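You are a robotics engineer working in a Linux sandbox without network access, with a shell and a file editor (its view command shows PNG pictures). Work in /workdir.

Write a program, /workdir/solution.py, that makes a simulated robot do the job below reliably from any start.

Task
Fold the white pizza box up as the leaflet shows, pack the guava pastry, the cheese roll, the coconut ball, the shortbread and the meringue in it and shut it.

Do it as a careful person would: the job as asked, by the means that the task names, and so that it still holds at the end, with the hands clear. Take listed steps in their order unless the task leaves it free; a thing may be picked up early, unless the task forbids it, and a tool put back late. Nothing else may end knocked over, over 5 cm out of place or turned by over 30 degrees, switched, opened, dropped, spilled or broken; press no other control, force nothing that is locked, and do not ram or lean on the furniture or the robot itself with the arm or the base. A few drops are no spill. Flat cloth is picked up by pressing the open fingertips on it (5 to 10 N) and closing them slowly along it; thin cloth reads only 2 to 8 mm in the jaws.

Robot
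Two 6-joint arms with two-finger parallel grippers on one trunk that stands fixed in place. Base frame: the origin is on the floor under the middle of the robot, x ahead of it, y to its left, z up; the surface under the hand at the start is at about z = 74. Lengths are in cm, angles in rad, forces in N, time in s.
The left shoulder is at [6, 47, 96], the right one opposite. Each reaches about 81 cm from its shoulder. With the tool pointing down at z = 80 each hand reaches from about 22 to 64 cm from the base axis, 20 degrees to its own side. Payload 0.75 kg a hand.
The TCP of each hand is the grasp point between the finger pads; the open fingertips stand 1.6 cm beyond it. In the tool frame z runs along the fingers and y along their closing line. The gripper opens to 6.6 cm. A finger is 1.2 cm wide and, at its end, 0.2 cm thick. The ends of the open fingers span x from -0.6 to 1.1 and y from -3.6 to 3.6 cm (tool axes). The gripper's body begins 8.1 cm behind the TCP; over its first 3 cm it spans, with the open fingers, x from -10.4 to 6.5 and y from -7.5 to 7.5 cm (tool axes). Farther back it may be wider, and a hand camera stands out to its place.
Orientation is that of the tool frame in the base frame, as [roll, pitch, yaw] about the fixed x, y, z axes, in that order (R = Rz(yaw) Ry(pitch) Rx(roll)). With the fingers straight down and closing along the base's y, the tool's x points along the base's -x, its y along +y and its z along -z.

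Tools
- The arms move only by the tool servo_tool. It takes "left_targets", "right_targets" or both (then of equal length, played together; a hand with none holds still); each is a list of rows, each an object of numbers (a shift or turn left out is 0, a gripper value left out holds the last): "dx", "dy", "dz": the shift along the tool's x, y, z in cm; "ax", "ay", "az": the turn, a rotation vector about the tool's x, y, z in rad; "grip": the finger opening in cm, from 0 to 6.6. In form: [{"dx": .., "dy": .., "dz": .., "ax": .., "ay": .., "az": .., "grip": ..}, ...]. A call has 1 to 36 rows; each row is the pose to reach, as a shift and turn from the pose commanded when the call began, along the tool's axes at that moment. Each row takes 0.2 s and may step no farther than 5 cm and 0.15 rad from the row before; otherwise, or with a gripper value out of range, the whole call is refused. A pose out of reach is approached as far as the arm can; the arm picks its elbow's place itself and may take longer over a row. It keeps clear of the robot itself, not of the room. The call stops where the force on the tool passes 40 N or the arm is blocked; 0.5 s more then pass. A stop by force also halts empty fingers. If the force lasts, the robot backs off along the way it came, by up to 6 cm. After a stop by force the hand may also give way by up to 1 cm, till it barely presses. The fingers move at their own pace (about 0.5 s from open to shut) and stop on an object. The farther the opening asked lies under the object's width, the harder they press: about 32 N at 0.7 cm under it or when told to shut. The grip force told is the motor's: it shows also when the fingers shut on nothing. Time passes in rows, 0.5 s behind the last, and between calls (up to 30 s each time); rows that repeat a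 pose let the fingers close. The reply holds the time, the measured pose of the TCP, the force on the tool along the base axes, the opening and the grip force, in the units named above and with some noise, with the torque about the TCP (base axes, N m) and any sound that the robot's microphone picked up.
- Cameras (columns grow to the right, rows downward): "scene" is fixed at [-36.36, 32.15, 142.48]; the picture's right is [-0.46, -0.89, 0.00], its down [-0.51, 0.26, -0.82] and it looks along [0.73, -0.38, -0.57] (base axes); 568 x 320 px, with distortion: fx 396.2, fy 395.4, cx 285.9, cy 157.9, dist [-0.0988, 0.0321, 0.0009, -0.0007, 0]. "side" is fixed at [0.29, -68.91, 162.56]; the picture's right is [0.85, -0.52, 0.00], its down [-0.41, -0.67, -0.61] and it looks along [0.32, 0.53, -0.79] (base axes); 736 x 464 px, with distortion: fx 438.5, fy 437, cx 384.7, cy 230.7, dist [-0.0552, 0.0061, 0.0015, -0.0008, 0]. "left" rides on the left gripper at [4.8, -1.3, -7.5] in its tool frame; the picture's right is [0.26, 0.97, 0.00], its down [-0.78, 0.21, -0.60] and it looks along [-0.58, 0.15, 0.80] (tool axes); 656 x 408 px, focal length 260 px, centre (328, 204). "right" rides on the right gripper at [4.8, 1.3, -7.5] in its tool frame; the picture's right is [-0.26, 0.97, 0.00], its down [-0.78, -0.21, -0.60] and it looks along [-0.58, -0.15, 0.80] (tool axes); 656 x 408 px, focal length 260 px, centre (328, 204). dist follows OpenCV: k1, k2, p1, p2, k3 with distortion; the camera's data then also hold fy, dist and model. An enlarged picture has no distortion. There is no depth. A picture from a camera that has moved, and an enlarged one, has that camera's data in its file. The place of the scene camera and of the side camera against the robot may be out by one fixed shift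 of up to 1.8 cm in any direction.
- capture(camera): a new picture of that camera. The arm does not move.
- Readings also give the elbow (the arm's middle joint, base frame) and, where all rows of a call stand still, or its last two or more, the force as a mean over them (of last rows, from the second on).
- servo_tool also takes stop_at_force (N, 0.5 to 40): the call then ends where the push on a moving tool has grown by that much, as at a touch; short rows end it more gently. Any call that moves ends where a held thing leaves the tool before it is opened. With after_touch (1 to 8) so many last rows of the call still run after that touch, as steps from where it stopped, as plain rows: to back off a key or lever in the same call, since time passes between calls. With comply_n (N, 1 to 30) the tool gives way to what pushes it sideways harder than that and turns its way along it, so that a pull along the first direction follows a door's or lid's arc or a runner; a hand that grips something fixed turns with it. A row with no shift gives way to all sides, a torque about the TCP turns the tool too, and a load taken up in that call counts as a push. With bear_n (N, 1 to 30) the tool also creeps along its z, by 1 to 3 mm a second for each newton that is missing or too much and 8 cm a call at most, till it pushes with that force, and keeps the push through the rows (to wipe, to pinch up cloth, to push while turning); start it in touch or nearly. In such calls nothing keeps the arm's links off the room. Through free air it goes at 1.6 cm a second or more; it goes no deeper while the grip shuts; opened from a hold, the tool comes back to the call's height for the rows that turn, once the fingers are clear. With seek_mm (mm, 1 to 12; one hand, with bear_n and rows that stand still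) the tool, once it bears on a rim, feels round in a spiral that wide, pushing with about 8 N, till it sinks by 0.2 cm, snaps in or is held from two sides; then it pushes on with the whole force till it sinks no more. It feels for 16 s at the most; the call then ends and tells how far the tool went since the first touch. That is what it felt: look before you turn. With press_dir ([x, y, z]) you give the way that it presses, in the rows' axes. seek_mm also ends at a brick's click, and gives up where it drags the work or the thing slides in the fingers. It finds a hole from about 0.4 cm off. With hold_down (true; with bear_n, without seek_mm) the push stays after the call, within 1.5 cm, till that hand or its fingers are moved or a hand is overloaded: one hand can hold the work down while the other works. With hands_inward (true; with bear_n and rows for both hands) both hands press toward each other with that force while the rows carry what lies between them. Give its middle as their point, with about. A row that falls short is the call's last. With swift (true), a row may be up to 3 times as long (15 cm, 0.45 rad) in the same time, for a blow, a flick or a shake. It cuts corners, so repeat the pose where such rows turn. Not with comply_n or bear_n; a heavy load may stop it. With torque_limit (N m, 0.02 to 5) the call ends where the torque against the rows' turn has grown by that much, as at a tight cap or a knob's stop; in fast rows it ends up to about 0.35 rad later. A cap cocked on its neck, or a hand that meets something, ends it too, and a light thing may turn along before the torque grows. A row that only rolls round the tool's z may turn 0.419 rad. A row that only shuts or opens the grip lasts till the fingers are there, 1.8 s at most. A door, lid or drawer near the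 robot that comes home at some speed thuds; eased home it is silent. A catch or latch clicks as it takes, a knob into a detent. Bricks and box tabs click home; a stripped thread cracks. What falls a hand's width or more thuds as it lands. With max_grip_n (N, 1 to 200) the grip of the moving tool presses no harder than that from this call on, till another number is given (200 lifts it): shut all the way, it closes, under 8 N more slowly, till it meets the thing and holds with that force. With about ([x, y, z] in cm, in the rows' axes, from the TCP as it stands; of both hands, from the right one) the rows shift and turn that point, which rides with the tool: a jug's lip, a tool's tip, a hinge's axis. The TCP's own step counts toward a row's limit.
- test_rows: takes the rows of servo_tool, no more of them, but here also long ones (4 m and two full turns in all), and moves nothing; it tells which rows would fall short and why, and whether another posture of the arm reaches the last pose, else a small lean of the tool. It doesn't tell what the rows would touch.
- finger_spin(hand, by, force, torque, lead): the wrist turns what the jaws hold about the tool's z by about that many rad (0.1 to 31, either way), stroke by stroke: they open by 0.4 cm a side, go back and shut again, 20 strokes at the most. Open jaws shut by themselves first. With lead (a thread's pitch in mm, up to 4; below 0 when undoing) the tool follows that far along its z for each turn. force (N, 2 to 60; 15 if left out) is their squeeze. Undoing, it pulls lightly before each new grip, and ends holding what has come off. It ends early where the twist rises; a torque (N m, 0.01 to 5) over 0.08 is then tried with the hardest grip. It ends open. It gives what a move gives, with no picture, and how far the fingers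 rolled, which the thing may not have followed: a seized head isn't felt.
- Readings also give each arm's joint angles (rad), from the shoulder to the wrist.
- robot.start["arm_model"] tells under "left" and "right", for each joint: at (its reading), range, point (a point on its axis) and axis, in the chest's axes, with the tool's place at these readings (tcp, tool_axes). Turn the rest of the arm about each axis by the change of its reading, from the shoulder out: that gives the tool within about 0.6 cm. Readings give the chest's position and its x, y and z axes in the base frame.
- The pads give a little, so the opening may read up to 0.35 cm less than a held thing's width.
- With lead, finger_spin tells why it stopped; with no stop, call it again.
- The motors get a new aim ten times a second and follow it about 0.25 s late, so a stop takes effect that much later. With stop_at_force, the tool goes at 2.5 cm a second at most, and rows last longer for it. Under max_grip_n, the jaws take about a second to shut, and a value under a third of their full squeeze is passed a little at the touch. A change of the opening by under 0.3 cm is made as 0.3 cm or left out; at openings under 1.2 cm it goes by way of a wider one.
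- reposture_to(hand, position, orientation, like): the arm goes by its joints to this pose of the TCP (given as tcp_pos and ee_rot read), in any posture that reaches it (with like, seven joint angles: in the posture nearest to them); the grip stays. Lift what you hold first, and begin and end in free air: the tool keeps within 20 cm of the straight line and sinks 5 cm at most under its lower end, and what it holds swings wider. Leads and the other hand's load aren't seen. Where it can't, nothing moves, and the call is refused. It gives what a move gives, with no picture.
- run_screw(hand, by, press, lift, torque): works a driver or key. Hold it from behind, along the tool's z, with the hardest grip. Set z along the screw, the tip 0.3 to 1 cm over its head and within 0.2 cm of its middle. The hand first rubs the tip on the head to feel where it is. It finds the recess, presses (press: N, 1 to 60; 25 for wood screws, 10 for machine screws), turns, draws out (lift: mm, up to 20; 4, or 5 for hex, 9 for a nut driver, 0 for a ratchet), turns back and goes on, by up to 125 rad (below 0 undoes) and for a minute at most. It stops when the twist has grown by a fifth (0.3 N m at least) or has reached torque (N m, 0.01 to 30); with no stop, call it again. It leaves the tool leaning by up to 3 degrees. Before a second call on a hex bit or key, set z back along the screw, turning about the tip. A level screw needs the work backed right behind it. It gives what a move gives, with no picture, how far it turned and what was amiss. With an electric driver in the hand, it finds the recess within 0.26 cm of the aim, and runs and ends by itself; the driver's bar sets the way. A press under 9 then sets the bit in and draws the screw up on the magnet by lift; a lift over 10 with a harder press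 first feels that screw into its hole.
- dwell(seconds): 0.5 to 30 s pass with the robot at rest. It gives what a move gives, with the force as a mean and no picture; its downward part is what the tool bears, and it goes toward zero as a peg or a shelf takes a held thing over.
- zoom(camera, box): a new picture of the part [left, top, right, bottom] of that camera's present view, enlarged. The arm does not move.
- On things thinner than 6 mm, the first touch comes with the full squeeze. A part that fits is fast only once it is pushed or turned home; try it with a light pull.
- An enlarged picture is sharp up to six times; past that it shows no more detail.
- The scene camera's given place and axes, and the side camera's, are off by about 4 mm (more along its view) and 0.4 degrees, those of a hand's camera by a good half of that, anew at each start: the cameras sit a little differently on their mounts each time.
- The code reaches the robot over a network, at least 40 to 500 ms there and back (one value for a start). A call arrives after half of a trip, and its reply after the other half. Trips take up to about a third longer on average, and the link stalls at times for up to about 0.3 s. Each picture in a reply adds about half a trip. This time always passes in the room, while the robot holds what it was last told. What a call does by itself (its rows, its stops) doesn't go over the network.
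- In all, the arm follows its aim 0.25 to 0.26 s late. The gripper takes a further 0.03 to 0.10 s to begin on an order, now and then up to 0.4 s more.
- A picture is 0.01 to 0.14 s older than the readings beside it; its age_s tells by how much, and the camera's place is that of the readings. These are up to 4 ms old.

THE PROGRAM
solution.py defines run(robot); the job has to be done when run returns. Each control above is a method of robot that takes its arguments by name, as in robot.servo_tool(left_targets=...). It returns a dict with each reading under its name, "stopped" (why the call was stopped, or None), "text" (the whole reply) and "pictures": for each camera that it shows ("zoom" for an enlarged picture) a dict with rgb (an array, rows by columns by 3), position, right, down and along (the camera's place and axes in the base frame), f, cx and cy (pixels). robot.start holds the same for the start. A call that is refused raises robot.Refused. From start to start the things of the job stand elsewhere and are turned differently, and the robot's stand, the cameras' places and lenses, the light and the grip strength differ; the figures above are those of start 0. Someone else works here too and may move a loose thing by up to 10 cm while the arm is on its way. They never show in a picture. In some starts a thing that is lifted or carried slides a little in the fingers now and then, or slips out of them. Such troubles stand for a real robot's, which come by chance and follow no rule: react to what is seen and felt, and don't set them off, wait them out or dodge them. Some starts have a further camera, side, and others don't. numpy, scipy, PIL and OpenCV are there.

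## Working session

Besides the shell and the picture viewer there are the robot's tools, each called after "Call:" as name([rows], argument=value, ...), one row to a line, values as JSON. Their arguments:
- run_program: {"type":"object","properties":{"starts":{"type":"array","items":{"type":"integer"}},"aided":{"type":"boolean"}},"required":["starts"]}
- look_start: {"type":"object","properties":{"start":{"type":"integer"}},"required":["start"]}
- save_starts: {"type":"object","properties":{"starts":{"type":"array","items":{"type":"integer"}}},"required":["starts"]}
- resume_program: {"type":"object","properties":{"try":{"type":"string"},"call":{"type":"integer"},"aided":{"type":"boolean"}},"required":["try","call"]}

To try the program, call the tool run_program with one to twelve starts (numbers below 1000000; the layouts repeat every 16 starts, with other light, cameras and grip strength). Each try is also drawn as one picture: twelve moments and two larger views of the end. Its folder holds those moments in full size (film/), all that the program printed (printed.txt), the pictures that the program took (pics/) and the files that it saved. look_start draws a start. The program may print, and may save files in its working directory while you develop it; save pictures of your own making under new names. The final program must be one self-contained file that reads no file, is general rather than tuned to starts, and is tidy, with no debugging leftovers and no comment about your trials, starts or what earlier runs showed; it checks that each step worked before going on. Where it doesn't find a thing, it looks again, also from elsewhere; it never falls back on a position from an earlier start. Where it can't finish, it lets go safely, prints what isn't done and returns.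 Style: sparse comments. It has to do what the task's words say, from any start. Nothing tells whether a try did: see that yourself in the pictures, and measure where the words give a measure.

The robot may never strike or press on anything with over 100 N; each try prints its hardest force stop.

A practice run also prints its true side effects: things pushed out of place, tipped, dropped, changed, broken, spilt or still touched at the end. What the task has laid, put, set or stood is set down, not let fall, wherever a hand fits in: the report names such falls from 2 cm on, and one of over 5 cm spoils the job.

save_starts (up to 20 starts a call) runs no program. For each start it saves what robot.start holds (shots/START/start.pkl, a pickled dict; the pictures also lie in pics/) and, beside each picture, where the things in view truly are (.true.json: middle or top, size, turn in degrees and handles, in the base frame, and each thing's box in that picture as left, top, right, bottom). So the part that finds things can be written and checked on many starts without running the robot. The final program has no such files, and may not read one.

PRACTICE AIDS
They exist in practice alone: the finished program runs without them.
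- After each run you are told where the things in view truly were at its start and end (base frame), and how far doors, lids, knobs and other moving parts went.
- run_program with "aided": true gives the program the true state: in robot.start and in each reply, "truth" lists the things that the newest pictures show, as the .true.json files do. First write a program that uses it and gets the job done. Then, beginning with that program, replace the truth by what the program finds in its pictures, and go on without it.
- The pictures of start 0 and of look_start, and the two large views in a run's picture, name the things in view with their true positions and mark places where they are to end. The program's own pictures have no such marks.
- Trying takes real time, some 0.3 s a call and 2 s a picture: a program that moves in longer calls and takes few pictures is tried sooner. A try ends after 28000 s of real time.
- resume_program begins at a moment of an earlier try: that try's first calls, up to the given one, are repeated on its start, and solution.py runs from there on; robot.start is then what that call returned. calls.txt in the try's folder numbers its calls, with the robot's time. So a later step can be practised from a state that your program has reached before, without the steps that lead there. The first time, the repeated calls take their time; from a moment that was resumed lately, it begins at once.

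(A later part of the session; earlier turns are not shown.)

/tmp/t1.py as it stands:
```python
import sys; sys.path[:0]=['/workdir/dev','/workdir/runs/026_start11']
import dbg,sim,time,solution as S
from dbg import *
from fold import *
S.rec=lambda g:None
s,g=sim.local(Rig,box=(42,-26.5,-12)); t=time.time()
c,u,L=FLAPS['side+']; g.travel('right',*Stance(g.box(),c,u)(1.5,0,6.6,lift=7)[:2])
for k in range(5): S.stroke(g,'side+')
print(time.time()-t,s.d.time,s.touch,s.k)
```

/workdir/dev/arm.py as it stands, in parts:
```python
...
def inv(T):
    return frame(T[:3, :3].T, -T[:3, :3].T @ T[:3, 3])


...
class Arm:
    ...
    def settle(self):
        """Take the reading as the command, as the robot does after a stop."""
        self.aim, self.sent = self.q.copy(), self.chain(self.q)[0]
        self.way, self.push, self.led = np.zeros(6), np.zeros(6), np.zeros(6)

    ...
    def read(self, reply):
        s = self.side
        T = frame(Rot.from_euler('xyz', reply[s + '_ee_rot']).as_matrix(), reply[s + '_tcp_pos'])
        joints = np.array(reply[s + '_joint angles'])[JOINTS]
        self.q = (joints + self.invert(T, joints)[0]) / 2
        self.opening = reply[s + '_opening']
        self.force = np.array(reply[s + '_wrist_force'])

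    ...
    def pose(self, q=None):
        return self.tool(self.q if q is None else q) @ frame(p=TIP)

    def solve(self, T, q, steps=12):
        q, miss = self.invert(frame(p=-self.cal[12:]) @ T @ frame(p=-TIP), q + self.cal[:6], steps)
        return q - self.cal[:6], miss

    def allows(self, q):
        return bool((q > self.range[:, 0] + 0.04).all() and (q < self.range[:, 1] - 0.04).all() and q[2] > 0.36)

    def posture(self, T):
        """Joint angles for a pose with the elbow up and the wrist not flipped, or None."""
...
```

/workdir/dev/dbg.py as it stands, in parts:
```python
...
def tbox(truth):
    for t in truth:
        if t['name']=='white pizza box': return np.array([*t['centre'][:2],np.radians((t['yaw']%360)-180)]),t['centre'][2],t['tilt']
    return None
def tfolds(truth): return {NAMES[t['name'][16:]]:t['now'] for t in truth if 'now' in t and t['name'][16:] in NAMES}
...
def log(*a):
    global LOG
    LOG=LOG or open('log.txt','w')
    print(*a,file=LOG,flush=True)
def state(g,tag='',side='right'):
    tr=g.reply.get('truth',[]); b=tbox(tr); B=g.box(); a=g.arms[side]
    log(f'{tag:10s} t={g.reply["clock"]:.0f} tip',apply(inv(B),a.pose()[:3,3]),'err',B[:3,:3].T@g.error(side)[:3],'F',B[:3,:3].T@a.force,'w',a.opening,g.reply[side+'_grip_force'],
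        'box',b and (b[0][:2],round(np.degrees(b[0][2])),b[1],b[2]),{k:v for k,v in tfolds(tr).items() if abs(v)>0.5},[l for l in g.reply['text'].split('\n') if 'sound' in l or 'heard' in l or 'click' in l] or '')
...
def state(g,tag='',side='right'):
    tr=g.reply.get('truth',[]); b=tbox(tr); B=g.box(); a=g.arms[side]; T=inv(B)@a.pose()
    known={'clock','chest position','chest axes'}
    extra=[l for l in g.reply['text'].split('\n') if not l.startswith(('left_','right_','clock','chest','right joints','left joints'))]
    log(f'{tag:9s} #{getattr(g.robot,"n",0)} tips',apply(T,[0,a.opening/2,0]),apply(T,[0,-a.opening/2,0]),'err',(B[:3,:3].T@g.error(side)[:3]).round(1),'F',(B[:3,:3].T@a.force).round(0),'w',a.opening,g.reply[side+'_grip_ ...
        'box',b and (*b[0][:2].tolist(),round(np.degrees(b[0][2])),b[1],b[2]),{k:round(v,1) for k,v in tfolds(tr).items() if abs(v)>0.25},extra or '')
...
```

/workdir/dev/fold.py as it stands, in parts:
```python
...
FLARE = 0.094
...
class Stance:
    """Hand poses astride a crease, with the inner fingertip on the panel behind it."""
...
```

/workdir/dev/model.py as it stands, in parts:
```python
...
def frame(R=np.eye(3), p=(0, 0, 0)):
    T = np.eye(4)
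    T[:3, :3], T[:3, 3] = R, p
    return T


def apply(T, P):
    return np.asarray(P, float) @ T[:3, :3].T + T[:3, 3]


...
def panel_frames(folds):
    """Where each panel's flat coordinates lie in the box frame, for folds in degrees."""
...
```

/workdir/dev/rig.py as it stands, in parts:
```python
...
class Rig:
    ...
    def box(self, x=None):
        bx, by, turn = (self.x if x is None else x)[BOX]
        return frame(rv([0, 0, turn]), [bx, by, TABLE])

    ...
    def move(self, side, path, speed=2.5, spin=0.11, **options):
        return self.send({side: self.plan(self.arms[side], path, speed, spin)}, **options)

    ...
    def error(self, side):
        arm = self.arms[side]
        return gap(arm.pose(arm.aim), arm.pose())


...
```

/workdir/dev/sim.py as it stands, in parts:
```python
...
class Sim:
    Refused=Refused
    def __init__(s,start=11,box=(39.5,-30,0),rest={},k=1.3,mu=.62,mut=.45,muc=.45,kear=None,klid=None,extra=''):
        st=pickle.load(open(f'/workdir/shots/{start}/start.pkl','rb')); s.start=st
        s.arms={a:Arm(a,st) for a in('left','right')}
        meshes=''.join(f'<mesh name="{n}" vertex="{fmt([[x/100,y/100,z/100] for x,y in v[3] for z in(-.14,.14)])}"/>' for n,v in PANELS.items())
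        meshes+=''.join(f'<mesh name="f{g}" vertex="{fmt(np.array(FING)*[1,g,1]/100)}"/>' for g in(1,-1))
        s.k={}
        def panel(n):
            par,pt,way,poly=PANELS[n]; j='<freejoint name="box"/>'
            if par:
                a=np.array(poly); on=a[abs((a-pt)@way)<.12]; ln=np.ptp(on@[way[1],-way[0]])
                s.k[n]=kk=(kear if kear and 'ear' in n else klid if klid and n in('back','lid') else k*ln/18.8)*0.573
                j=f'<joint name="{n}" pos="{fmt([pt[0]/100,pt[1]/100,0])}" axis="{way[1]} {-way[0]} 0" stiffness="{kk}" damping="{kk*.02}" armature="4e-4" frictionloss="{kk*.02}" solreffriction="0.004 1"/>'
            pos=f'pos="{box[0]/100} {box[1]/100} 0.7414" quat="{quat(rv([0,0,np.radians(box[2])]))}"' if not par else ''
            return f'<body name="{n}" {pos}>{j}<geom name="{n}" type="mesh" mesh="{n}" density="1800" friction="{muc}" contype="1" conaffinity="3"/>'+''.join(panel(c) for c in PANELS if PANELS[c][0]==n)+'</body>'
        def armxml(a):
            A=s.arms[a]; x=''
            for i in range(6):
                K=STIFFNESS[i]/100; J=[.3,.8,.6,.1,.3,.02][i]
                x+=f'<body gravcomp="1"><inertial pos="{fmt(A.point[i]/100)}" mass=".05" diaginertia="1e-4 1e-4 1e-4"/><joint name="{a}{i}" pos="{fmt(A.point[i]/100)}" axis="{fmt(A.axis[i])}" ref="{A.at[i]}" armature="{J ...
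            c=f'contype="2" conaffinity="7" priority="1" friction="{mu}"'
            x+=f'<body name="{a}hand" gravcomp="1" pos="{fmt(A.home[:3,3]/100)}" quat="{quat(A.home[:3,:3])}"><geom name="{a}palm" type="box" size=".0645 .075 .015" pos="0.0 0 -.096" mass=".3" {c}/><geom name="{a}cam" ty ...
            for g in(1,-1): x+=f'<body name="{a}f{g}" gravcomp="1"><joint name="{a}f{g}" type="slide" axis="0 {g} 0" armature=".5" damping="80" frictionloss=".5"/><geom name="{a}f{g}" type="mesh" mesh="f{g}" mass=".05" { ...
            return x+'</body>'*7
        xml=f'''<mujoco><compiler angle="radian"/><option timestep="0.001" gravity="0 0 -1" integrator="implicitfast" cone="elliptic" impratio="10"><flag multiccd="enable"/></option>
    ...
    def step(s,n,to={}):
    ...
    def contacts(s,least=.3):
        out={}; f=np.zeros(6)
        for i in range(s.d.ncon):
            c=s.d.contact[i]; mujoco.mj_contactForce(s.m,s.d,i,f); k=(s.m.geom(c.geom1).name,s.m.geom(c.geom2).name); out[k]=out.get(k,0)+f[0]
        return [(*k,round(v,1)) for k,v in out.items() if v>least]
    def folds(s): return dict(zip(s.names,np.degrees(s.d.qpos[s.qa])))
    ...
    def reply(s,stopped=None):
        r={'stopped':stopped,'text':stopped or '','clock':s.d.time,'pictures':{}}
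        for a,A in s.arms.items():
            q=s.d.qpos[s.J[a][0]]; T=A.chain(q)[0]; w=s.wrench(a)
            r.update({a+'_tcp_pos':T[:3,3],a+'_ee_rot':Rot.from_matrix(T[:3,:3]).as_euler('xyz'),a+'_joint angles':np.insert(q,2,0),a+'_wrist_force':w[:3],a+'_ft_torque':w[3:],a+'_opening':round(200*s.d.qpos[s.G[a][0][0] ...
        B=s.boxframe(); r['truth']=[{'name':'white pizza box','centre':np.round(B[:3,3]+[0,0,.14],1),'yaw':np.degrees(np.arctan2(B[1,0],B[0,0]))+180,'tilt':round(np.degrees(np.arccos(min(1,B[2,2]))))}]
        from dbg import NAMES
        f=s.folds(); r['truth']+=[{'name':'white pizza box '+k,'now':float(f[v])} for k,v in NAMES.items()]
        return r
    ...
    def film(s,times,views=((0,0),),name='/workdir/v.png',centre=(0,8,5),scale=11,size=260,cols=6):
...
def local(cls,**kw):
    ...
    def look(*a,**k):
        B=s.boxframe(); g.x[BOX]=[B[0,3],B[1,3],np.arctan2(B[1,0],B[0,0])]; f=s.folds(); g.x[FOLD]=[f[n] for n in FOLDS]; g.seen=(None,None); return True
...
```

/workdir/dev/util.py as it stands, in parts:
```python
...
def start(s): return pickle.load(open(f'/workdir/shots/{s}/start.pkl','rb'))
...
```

```bash
cd /workdir && sed -i 's/k=1.3,mu/k=.8,mu/; s/frictionloss="{K\*A.band\[i\]}"/frictionloss="{K*A.band[i]*.8}"/; s/np.round(B\[:3,3\]+\[0,0,.14\],1)/np.round(B[:3,3]+[0,0,.14],1).tolist()/' dev/sim.py && python - <<'E'
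s=open('/workdir/dev/dbg.py').read()
s+='''
def _state(g,tag='',side='right'):
    tr=g.reply.get('truth',[]); b=tbox(tr); B=g.box(); a=g.arms[side]; T=inv(B)@a.pose()
    extra=[l[:110] for l in g.reply['text'].split('\\n') if l and not l.startswith(('left_','right_','clock','chest','right joints','left joints','stops so far'))]
    f=lambda v,n=1:'('+' '.join(f'{x:.{n}f}' for x in v)+')'
    log(f'{tag:9s} #{getattr(g.robot,"n",0)} t{g.reply["clock"]:.0f} {side[0]}',f(apply(T,[0.,a.opening/2,0])),f(apply(T,[0.,-a.opening/2,0])),'e'+f(B[:3,:3].T@g.error(side)[:3]),'F'+f(B[:3,:3].T@a.force,0),f'w{a.opening:.2f}/{g.reply[side+"_grip_force"]:.0f}',
        'box'+f([*b[0][:2],np.degrees(b[0][2]),b[1]-74.1,b[2]]) if b else '',' '.join(f'{k}={v:.0f}' for k,v in tfolds(tr).items() if abs(v)>2),*extra)
'''
open('/workdir/dev/dbg.py','w').write(s)
E
cd /tmp && python t1.py | grep -v look | cut -c1-160 | head -20
```

```text
press     #2 t6 r (9.1 -0.0 0.3) (15.8 -0.0 0.0) e(0.4 -0.0 0.0) F(23 12 22) w6.63/1 box(41.8 -26.5 -11.9 0.0 0.0) 
close     #3 t7 r (9.0 -0.1 0.3) (15.5 -0.1 0.0) e(0.3 -0.1 0.0) F(22 11 14) w6.53/13 box(41.6 -26.5 -11.9 0.0 0.0) 
tilt      #4 t8 r (8.7 -0.2 0.3) (13.9 -0.2 2.2) e(0.1 -0.2 -0.2) F(19 9 16) w5.47/7 box(40.4 -26.4 -12.0 0.0 0.0) side+=26
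tilt      #5 t10 r (8.0 -0.3 0.4) (11.7 -0.4 3.8) e(0.3 -0.4 0.0) F(14 3 26) w4.98/8 box(39.4 -26.2 -12.5 0.0 0.0) side+=49
up        #6 t13 r (9.1 0.0 7.4) (15.7 0.0 7.4) e(0.0 0.0 0.2) F(-4 -2 -5) w6.60/0 box(38.6 -26.1 -11.9 0.0 0.0) side+=20
press     #7 t15 r (9.2 -0.0 0.3) (15.8 0.0 0.1) e(-0.2 -0.0 -0.0) F(6 2 27) w6.60/0 box(38.6 -26.1 -11.9 0.0 0.0) side+=20
close     #8 t16 r (10.0 -0.0 0.3) (15.0 0.0 0.2) e(0.0 -0.0 0.0) F(17 8 15) w5.00/9 box(38.2 -26.1 -11.6 0.0 0.0) side+=22
tilt      #9 t18 r (9.4 -0.2 0.4) (13.3 -0.3 1.8) e(0.1 -0.2 -0.1) F(19 9 17) w4.08/13 box(36.9 -25.9 -12.2 0.0 0.0) side+=46
tilt      #10 t19 r (8.7 -0.3 0.4) (11.7 -0.4 3.1) e(0.5 -0.4 0.2) F(14 3 28) w4.05/8 box(36.2 -25.8 -12.6 0.0 0.0) side+=68
up        #11 t22 r (9.2 0.0 7.4) (15.8 0.0 7.4) e(0.0 0.0 0.2) F(-4 -2 -5) w6.60/0 box(35.7 -25.7 -12.0 0.0 0.0) side+=30
press     #12 t25 r (8.7 -0.0 0.3) (15.3 -0.0 0.2) e(-0.3 -0.0 -0.0) F(5 1 27) w6.59/0 box(35.7 -25.7 -12.0 0.0 0.0) side+=31
sweep 2.1 136 #13 t29 r (8.9 -0.0 0.4) (10.1 -0.0 1.6) e(0.0 -0.0 0.1) F(9 3 30) w1.69/10 box(35.7 -25.7 -12.0 0.0 0.0) side+=130
up        #14 t32 r (9.0 0.0 7.4) (15.6 0.0 7.4) e(0.0 0.0 0.1) F(-3 -2 -6) w6.60/0 box(33.4 -25.7 -10.2 0.0 0.0) side+=68
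press     #15 t34 r (6.6 -0.1 0.3) (13.1 -0.1 0.2) e(-0.3 -0.1 -0.0) F(5 1 28) w6.59/0 box(33.4 -25.7 -10.2 0.0 0.0) side+=68
sweep 4.3 164 #16 t38 r (8.5 -0.0 2.1) (9.4 -0.1 3.0) e(0.0 0.0 0.0) F(2 -2 4) w1.29/5 box(33.3 -25.7 -10.2 0.0 0.0) side+=126 force limit
up        #17 t41 r (6.3 0.1 6.9) (12.9 0.0 6.7) e(-0.6 0.1 -0.5) F(-3 -2 -6) w6.60/0 box(32.1 -25.6 -9.5 0.0 0.0) side+=73
press     #18 t43 r (6.1 0.1 0.3) (12.7 0.1 0.2) e(-0.7 0.1 -0.1) F(4 -0 38) w6.61/0 box(32.1 -25.6 -9.5 0.0 0.0) side+=73
sweep 4.3 164 #19 t45 r (6.1 0.0 0.4) (10.6 0.0 3.3) e(0.0 0.0 0.0) F(-1 -1 -1) w5.39/0 box(28.2 -25.8 -6.7 0.0 0.0) side+=73 force limit
up        #20 t48 r (6.8 0.1 7.4) (13.4 0.1 7.4) e(-0.0 0.1 0.1) F(-3 -2 -6) w6.60/0 box(28.0 -25.8 -6.5 0.0 0.0) side+=73
8.674675464630127 47.899999999979066 {} {'front': np.float64(0.5486170212765956), 'top': np.float64(0.5300859574468084), 'inner': np.float64(0.5291106382978722)
```

```bash
mkdir -p /workdir/exp && cd /workdir/exp && cat > roll.py <<'E'
import sys; sys.path[:0]=['/workdir/dev']
import dbg,sim,time
from dbg import *
from fold import *
def rollpose(B,al,fold,t,ell,down,X=0,gapw=0,lift=0,inward=0):
    F=panel_frames({'front':al,'top':fold/2,'inner':fold/2})
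    tip=apply(F['inner'],[X,15.14+ell,-.14])+lift*UP
    R=rv([-np.radians(t),0,0]); a=R@[0,1,0]; b=R@UP
    pts=np.vstack([apply(F['front'],[[X,y,-.14] for y in np.linspace(9.65,14.45,20)]),apply(F['top'],[[X,14.45,-.14],[X,15.14,-.14]]),apply(F['inner'],[[X,15.14,-.14]])])-tip
    bb=pts@b; aa=(pts@a-FLARE*np.maximum(bb,0))[bb>min(-.7,bb.max()-.01)]
    w=min(6.6,aa.max()+gapw); force=B[:3,:3]@(-down*UP-[0,inward,0])
    return B@frame(R@DOWN,tip+a*w/2),w,np.r_[force,np.cross(B[:3,:3]@(-a*w/2),force)]
def trial(show=False,ell=3.8,down=12,t0=42,side=77,ear=68,err=(0,0,0),aexp=1,t1=200,inward=0,**kw):
    s,g=sim.local(Rig,rest={'side+':side,'side-':side,'fear+':ear,'fear-':ear,'bear+':ear,'bear-':ear,'front':45,'top':44,'inner':44},**kw)
    s.step(500); g.look(); f=g.folds; B=g.box()@frame(p=err); al0=f['front']; fo0=f['top']+f['inner']
    q=g.arms['right'].posture(rollpose(B,al0,fo0,t0,ell,0,lift=2,gapw=1)[0]); s.put('right',q); g.arms['right'].read(s.reply()); g.arms['right'].settle()
    T0=s.d.time
    g.move('right',[rollpose(B,al0,fo0,t0,ell,0,gapw=1)],1)
    for u in np.linspace(0,1,9)[1:] if show else [1]:
        path=[]
        for v in (np.linspace(u-.125,u,4)[1:] if show else np.linspace(0,1,25)[1:]):
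            tot=al0+fo0+v*(270-al0-fo0); al=al0+(90-al0)*np.clip((v-.1)/.55,0,1)**aexp; t=np.interp(tot,[t1,262],[t0,0])
            path.append(rollpose(B,al,tot-al,t,ell,down*min(1,v*4)*np.interp(v,[.7,1],[1,.3]),gapw=max(0,1-v*6)-.3*(v>.95),inward=inward*(.1<v<.7)))
        g.move('right',path,2,.14)
        if show: state(g,f'{u:.2f}'); print('     ',[c for c in s.contacts(1) if 'table' not in c[:2]])
    if show: s.film(np.linspace(T0,s.d.time,12),centre=(0,10,5),scale=15,size=300,cols=4)
    f=s.folds(); return [round(f[n]) for n in('front','top','inner','side+','side-','fear+','fear-')],g.reply['stopped'],s.touch
if __name__=='__main__': print(trial(True))
E
python roll.py | sed 's/np.float64//g' | cut -c1-260
```

```text
0.12      #2 t3 r (-0.2 13.3 3.0) (-0.2 9.8 6.1) e(-0.2 0.1 -0.2) F(13 17 -0) w4.67/0 box(39.4 -30.1 0.1 0.0 0.0) front=47 top=53 inner=52 side+=77 side-=77 fear+=76 fear-=76 bear+=68 bear-=68
      [('inner', 'rightf-1', (3.1))]
0.25      #3 t4 r (-0.2 12.2 2.8) (-0.2 8.8 5.8) e(-0.2 0.4 -0.0) F(13 18 7) w4.50/2 box(39.4 -30.1 0.1 0.0 0.0) front=56 top=55 inner=54 side+=80 side-=80 fear+=91 fear-=91 bear+=68 bear-=68
      [('inner', 'fear+', (4.7)), ('inner', 'fear-', (4.7)), ('inner', 'rightf-1', (10.6))]
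0.38      #4 t5 r (-0.2 11.4 2.0) (-0.2 7.9 5.1) e(-0.2 0.6 0.1) F(11 18 8) w4.66/2 box(39.4 -30.1 0.1 0.0 0.0) front=63 top=59 inner=58 side+=88 side-=88 fear+=99 fear-=99 bear+=68 bear-=68
      [('inner', 'fear+', (4.4)), ('inner', 'fear-', (4.3)), ('inner', 'rightf-1', (10.4))]
0.50      #5 t6 r (-0.2 11.4 1.6) (-0.2 7.6 4.8) e(-0.2 1.1 0.8) F(10 18 16) w4.98/4 box(39.4 -30.2 0.1 0.0 0.0) front=66 top=60 inner=60 side+=91 side-=91 fear+=97 fear-=97 bear+=68 bear-=68
      [('inner', 'fear+', (10.5)), ('inner', 'fear-', (10.5)), ('inner', 'rightf-1', (18.2))]
0.62      #6 t8 r (-0.2 11.7 2.5) (-0.2 7.5 4.7) e(-0.2 1.5 1.7) F(4 14 30) w4.73/7 box(39.4 -30.2 0.1 0.0 0.0) front=67 top=57 inner=65 side+=90 side-=91 fear+=89 fear-=89 bear+=68 bear-=68
      [('inner', 'fear+', (24.0)), ('inner', 'fear-', (22.4)), ('inner', 'rightf-1', (31.2))]
0.75      #7 t8 r (-0.1 11.4 3.0) (-0.1 7.6 4.9) e(0.0 0.0 0.0) F(-5 -5 3) w4.26/1 box(39.5 -30.1 0.1 0.0 0.0) front=66 top=61 inner=58 side+=90 side-=90 fear+=88 fear-=88 bear+=68 bear-=68 force limit
      [('front', 'fear+', (1.1)), ('front', 'fear-', (1.1)), ('inner', 'fear+', (1.9)), ('inner', 'fear-', (1.9)), ('inner', 'rightf-1', (5.9))]
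0.88      #8 t9 r (-0.0 11.1 3.8) (0.0 7.7 4.8) e(0.0 0.0 0.0) F(-7 -7 2) w3.58/28 box(39.6 -30.1 0.1 0.1 0.0) front=68 top=50 inner=73 side+=90 side-=90 fear+=88 fear-=88 bear+=68 bear-=68 force limit
      [('front', 'rightf1', (28.9)), ('inner', 'fear+', (16.7)), ('inner', 'fear-', (16.7)), ('inner', 'rightf-1', (27.2))]
1.00      #9 t10 r (0.2 10.6 4.4) (0.3 8.4 4.7) e(0.0 0.0 0.0) F(-7 -6 2) w2.21/21 box(39.7 -30.0 -0.3 0.0 0.0) front=79 top=58 inner=70 side+=89 side-=89 fear+=89 fear-=89 bear+=68 bear-=68 force limit
      [('front', 'rightf1', (21.9)), ('inner', 'fear+', (6.5)), ('inner', 'fear-', (6.4)), ('inner', 'rightf-1', (20.8))]
([79, 58, 70, 89, 89, 89, 89], 'force limit', {})
```

View /workdir/v.png

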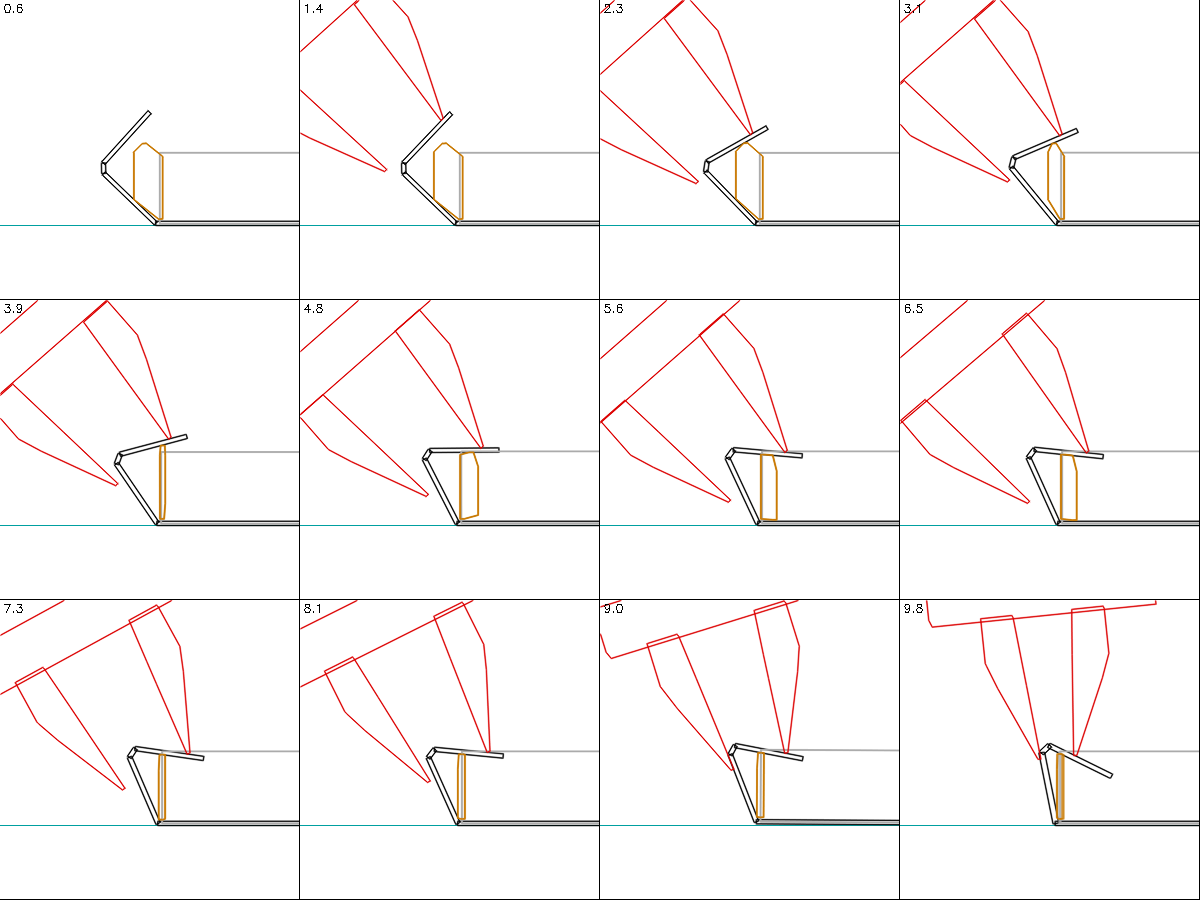

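```bash
cd /workdir/exp && cat > roll2.py <<'E'
import sys; sys.path[:0]=['/workdir/dev']
import dbg,sim,time
from dbg import *
from fold import *
def rollpose(B,al,fold,t,over,down,X=0,gapw=0,back=0,inward=0,squeeze=0):
    F=panel_frames({'front':al,'top':fold/2,'inner':fold/2})
    R=rv([-np.radians(t),0,0]); a=R@[0,1,0]; b=R@UP
    E=apply(F['inner'],[X,19.72,-.14]); C=apply(F['top'],[[X,14.45,-.14],[X,15.14,-.14]])
    bt=max(min(E@b,(C@b).min())-over, (1.0-E[2])/b[2]+E@b-.0) if t<20 else min(E@b,(C@b).min())-over
    ai=E@a+FLARE*(E@b-bt); ao=(C@a-FLARE*(C@b-bt)).max()
    w=min(6.6,ao-ai+gapw); force=B[:3,:3]@(-down*UP-[0,inward,0])
    return B@frame(R@DOWN,np.array([X,0,0])+a*(ai+ao)/2+b*(bt+back)),max(0,w-squeeze),np.r_[force,0,0,0]
def trial(show=False,over=1.3,down=4,t0=55,side=77,ear=68,err=(0,0,0),t1=200,inward=2,squeeze=0.,a0=150,a1=225,**kw):
    s,g=sim.local(Rig,rest={'side+':side,'side-':side,'fear+':ear,'fear-':ear,'bear+':ear,'bear-':ear,'front':45,'top':44,'inner':44},**kw)
    s.step(500); g.look(); f=g.folds; B=g.box()@frame(p=err); al0=f['front']; fo0=f['top']+f['inner']
    q=g.arms['right'].posture(rollpose(B,al0,fo0,t0,over,0,back=4,gapw=1.2)[0]); s.put('right',q); g.arms['right'].read(s.reply()); g.arms['right'].settle()
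    T0=s.d.time
    g.move('right',[rollpose(B,al0,fo0,t0,over,0,gapw=1.2)],1)
    for u in np.linspace(0,1,9)[1:] if show else [1]:
        path=[]
        for v in (np.linspace(u-.125,u,4)[1:] if show else np.linspace(0,1,25)[1:]):
            tot=al0+fo0+v*(270-al0-fo0); al=np.interp(tot,[a0,a1],[al0,90]); t=np.interp(tot,[t1,262],[t0,0])
            path.append(rollpose(B,al,tot-al,t,over,down*min(1,v*4),gapw=max(0,1.2-v*4),squeeze=squeeze*(v>.3)+.3*(v>.95),inward=inward*(.1<v<.7)))
        g.move('right',path,2,.14)
        if show: state(g,f'{u:.2f}'); print('     ',[c for c in s.contacts(1) if 'table' not in c[:2]])
    if show: s.film(np.linspace(T0,s.d.time,12),centre=(0,10,5),scale=15,size=300,cols=4)
    f=s.folds(); return [round(f[n]) for n in('front','top','inner','side+','side-','fear+','fear-')],g.reply['stopped'],s.touch
if __name__=='__main__': print(trial(True))
E
python roll2.py | sed 's/np.float64//g' | cut -c1-260
```

```text
Traceback (most recent call last):
  File "/workdir/exp/roll2.py", line 28, in <module>
    if __name__=='__main__': print(trial(True))
                                   ~~~~~^^^^^^
  File "/workdir/exp/roll2.py", line 16, in trial
    q=g.arms['right'].posture(rollpose(B,al0,fo0,t0,over,0,back=4,gapw=1.2)[0]); s.put('right',q); g.arms['right'].read(s.reply()); g.arms['right'].settle()
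                                                                                 ~~~~~^^^^^^^^^^^
  File "/workdir/dev/sim.py", line 49, in put
    s.d.qpos[s.J[a][0]]=q; s.cmd[a]=q.copy(); s.T[a]=s.arms[a].chain(q)[0]
                                    ^^^^^^
AttributeError: 'NoneType' object has no attribute 'copy'
```

View /workdir/v.png

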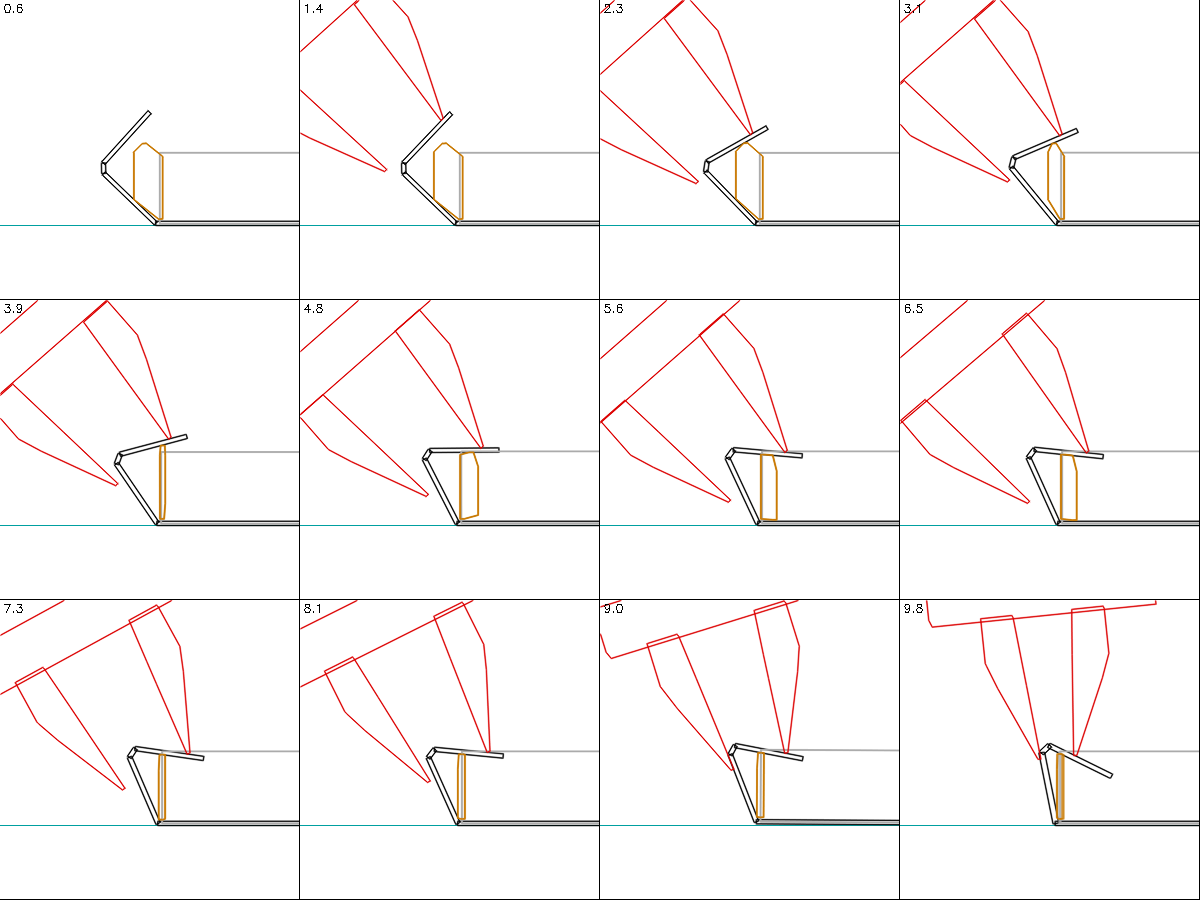

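```bash
cd /workdir/exp && cat > reach.py <<'E'
import sys; sys.path[:0]=['/workdir/dev']
from fold import *
import pickle
st=pickle.load(open('/workdir/shots/11/start.pkl','rb')); A=Arm('right',st)
for th in(0,-20):
  for cx in(36,40,44):
    out=[]
    for cy in(-20,-25,-30,-35,-40,-45):
        B=frame(rv([0,0,np.radians(th)]),[cx,cy,74]); q=A.posture(B@frame(DOWN,[0,11,5])); best=-1
        if q is not None:
          for t in range(0,71,2):
            q,m=A.solve(B@frame(rv([-np.radians(t),0,0])@DOWN,[0,11,5]),q)
            if m>.1 or not A.allows(q): break
            best=t
        out.append((cy,best))
    print(th,cx,out,np.round(q,2))
E
python reach.py
```

```text
0 36 [(-20, 36), (-25, 50), (-30, 66), (-35, 70), (-40, 70), (-45, 70)] [ 0.83  0.89  1.61 -0.69  1.71  1.15]
0 40 [(-20, 30), (-25, 44), (-30, 58), (-35, 70), (-40, 70), (-45, 70)] [ 0.77  0.94  1.47 -0.76  1.75  1.06]
0 44 [(-20, 20), (-25, 34), (-30, 48), (-35, 62), (-40, 70), (-45, 70)] [ 0.72  1.02  1.3  -0.81  1.79  0.96]
-20 36 [(-20, 26), (-25, 38), (-30, 50), (-35, 62), (-40, 70), (-45, 70)] [ 0.65  1.04  1.25 -0.58  1.95  1.12]
-20 40 [(-20, 18), (-25, 30), (-30, 40), (-35, 52), (-40, 62), (-45, 70)] [ 0.61  1.14  1.01 -0.65  2.04  1.  ]
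-20 44 [(-20, 10), (-25, 20), (-30, 32), (-35, 42), (-40, 52), (-45, 62)] [ 0.56  1.21  0.79 -0.67  2.05  0.89]
```

```bash
cd /workdir/exp && sed -i 's/box=(39.5,-30,0)/box=(39.5,-35,0)/' ../dev/sim.py && python roll2.py | sed 's/np.float64//g' | cut -c1-260
```

```text
0.12      #2 t3 r (0.0 10.7 1.6) (0.0 7.7 6.0) e(0.0 -0.2 -0.1) F(9 14 -2) w5.26/2 box(39.5 -35.9 -0.1 0.0 0.0) front=41 top=48 inner=49 side+=76 side-=76 fear+=72 fear-=72 bear+=68 bear-=68
      [('front', 'rightf1', (1.9)), ('inner', 'rightf-1', (2.5))]
0.25      #3 t4 r (-0.0 8.8 1.2) (-0.1 6.1 5.0) e(-0.0 -0.4 -0.4) F(9 12 -5) w4.64/32 box(39.4 -38.1 -0.5 0.5 3.0) front=32 top=45 inner=65 back=-3 lid=-2 side+=77 side-=77 fear+=68 fear-=68 bear+=68 bear-=68
      [('front', 'rightf1', (33.3)), ('inner', 'rightf-1', (31.7))]
0.38      #4 t6 r (-0.0 7.9 1.2) (-0.0 5.2 5.0) e(-0.0 0.1 0.1) F(9 14 0) w4.63/32 box(39.5 -38.9 -0.1 0.5 3.0) front=32 top=45 inner=66 back=-3 side+=77 side-=77 fear+=69 fear-=69 bear+=68 bear-=68
      [('front', 'rightf1', (29.8)), ('inner', 'rightf-1', (33.4))]
0.50      #5 t7 r (0.1 7.3 0.9) (0.1 4.6 4.6) e(0.1 0.5 0.4) F(9 15 4) w4.59/32 box(39.5 -39.7 -0.3 0.5 3.0) front=29 top=48 inner=68 back=-3 side+=79 side-=79 fear+=73 fear-=73 bear+=68 bear-=68
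      [('front', 'rightf1', (28.9)), ('inner', 'fear+', (1.6)), ('inner', 'fear-', (1.6)), ('inner', 'rightf-1', (34.0))]
0.62      #6 t8 r (0.1 7.6 0.1) (0.1 4.1 2.9) e(0.1 0.5 0.4) F(9 13 5) w4.44/32 box(39.6 -39.8 -0.0 0.6 3.0) front=26 top=56 inner=80 back=-4 lid=-2 side+=79 side-=79 fear+=88 fear-=88 bear+=68 bear-=68
      [('front', 'rightf1', (30.6)), ('inner', 'rightf-1', (33.7))]
0.75      #7 t9 r (0.3 7.9 0.1) (0.3 3.9 1.8) e(0.3 -0.4 0.9) F(3 3 18) w4.31/32 box(39.8 -39.9 0.3 0.0 0.0) front=28 top=58 inner=89 side+=79 side-=79 fear+=94 fear-=94 bear+=68 bear-=68
      [('top', 'rightf1', (33.0)), ('inner', 'fear+', (4.2)), ('inner', 'fear-', (4.2)), ('inner', 'rightf-1', (35.9))]
0.88      #8 t10 r (-0.1 9.8 0.4) (-0.1 5.6 1.0) e(-0.1 -0.4 -0.2) F(10 7 -2) w4.27/32 box(39.5 -38.3 0.3 0.0 0.0) front=35 top=62 inner=93 side+=77 side-=77 fear+=113 fear-=113 bear+=68 bear-=68
      [('top', 'rightf1', (31.6)), ('inner', 'fear+', (6.3)), ('inner', 'fear-', (6.3)), ('inner', 'rightf-1', (32.0))]
1.00      #9 t12 r (-0.1 10.8 0.7) (-0.1 6.6 0.7) e(-0.1 -0.3 -0.3) F(-4 -4 2) w4.23/32 box(39.4 -37.4 0.1 0.1 0.0) front=40 top=62 inner=97 side+=74 side-=74 fear+=118 fear-=118 bear+=68 bear-=68
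      [('top', 'rightf1', (32.2)), ('inner', 'fear+', (6.6)), ('inner', 'fear-', (6.6)), ('inner', 'rightf-1', (33.2))]
([40, 62, 97, 74, 74, 118, 118], None, {})
```

View /workdir/v.png

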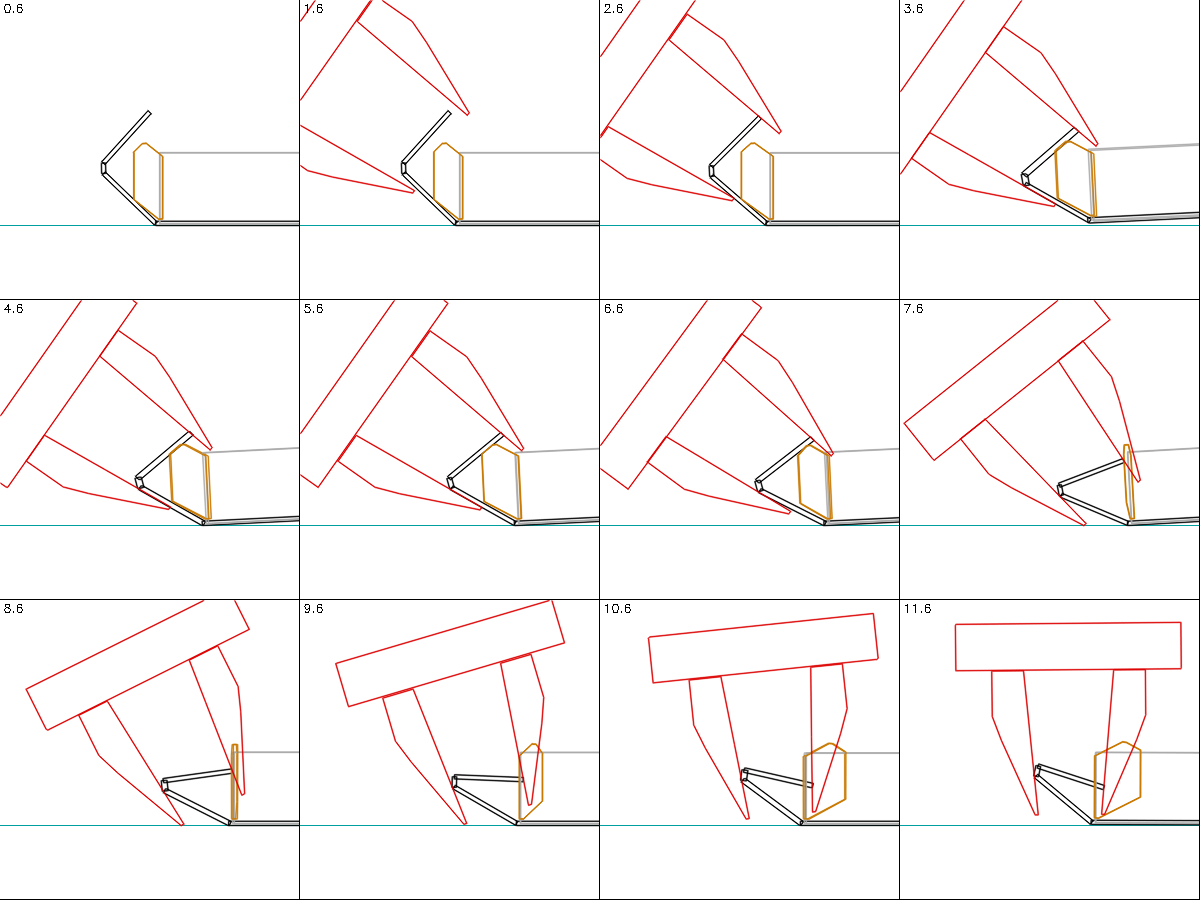

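```bash
cd /workdir
cd exp && cat > ear.py <<'E'
import sys; sys.path[:0]=['/workdir/dev']
import dbg,sim,time
from dbg import *
from fold import *
def trial(show=False,name='fear+',rho=3.6,xa=10.0,way=((40,6.6),(20,6.0),(0,5.2),(-20,4.2),(-32,3.2),(-36,2.4)),tilt=5,down=20,side=77,flip=0,**kw):
    s,g=sim.local(Rig,rest={'side+':side,'side-':side},**kw); s.step(300); g.look()
    sx=1 if name[-1]=='+' else -1; sy=1 if name[0]=='f' else -1
    def S(psi,w,**k):
        u=np.array([sx*np.sin(np.radians(psi)),sy*np.cos(np.radians(psi))])
        return Stance(B,np.array([sx*xa,sy*(9.32-rho)]),u,yaw=-np.radians(psi)*sx*sy+flip*np.pi)(0,tilt,w,**k)
    B=g.box(); q=g.arms['right'].posture(S(*way[0],lift=7)[0]); s.put('right',q); g.arms['right'].read(s.reply()); g.arms['right'].settle()
    g.move('right',[S(*way[0],lift=.1),S(*way[0],down=down)],1.5); T0=s.d.time
    if show:
        for p in way: g.move('right',[S(*p,down=down)],1,.1); state(g,str(p)); print('     ',[c for c in s.contacts(.7) if 'table' not in c[:2]])
    else: g.move('right',[S(*p,down=down) for p in way],1,.1)
    T1=s.d.time; top=s.folds()[name]
    g.move('right',[S(*way[-2],down=down),S(-10,5.5,down=down),S(-10,5.5,lift=1),S(-10,5.5,lift=7)],2,.13)
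    if show: state(g,'end'); s.film(np.linspace(T0,T1,8),views=((0,90),),centre=(sx*10,sy*8,0),scale=18,size=300,cols=4)
    f=s.folds(); return round(top),round(f[name]),round(f['side'+name[-1]]),g.reply['stopped'],s.touch
if __name__=='__main__': print(trial(True))
E
python ear.py | sed 's/np.float64//g' | cut -c1-230
```

```text
(40, 6.6) #2 t3 r (14.1 10.7 0.8) (9.8 5.7 0.3) e(-0.2 -0.0 -0.0) F(2 1 27) w6.60/0 box(39.5 -35.0 -0.0 0.0 0.0) side+=77 side-=77
      [('base', 'rightf-1', (27.1))]
(20, 6.0) #3 t5 r (11.9 11.2 0.8) (9.7 5.6 0.3) e(-0.2 -0.2 -0.0) F(8 3 17) w6.01/1 box(39.5 -35.0 -0.0 0.0 0.0) side+=85 side-=77 fear+=23
      [('base', 'rightf-1', (20.7)), ('fear+', 'rightf1', (1.6))]
(0, 5.2)  #4 t6 r (9.8 10.6 0.7) (9.6 5.4 0.3) e(-0.3 -0.3 -0.0) F(6 2 18) w5.23/1 box(39.5 -35.0 0.0 0.0 0.0) side+=80 side-=77 fear+=70
      [('base', 'rightf-1', (21.4)), ('side+', 'rightf-1', (1.6)), ('fear+', 'rightf1', (1.9))]
(-20, 4.2) #5 t8 r (8.3 9.3 0.7) (9.6 5.3 0.3) e(-0.3 -0.4 0.0) F(5 2 19) w4.23/1 box(39.5 -35.0 0.0 0.0 0.0) side+=71 side-=77 fear+=96
      [('base', 'rightf-1', (22.1)), ('side+', 'rightf-1', (1.9)), ('fear+', 'rightf1', (2.4))]
(-32, 3.2) #6 t9 r (8.0 7.9 0.6) (9.6 5.2 0.3) e(-0.3 -0.5 0.0) F(-11 -5 23) w3.22/1 box(39.5 -35.0 0.0 0.0 0.0) side+=68 side-=77 fear+=115
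      [('base', 'rightf-1', (21.7)), ('side+', 'rightf-1', (2.1)), ('fear+', 'rightf1', (2.1))]
(-36, 2.4) #7 t10 r (8.3 7.1 0.5) (9.7 5.2 0.3) e(-0.3 -0.5 0.0) F(-22 -9 30) w2.43/1 box(39.5 -35.0 0.0 0.0 0.0) side+=67 side-=77 fear+=127
      [('base', 'rightf-1', (24.8)), ('side+', 'rightf-1', (2.1)), ('fear+', 'rightf1', (3.3))]
end       #8 t12 r (9.1 11.2 7.9) (10.0 5.8 7.4) e(0.0 0.1 0.1) F(-4 -2 -5) w5.50/0 box(39.6 -35.0 -0.1 0.0 0.0) side+=76 side-=77 fear+=68
(127, 68, 76, None, {})
```

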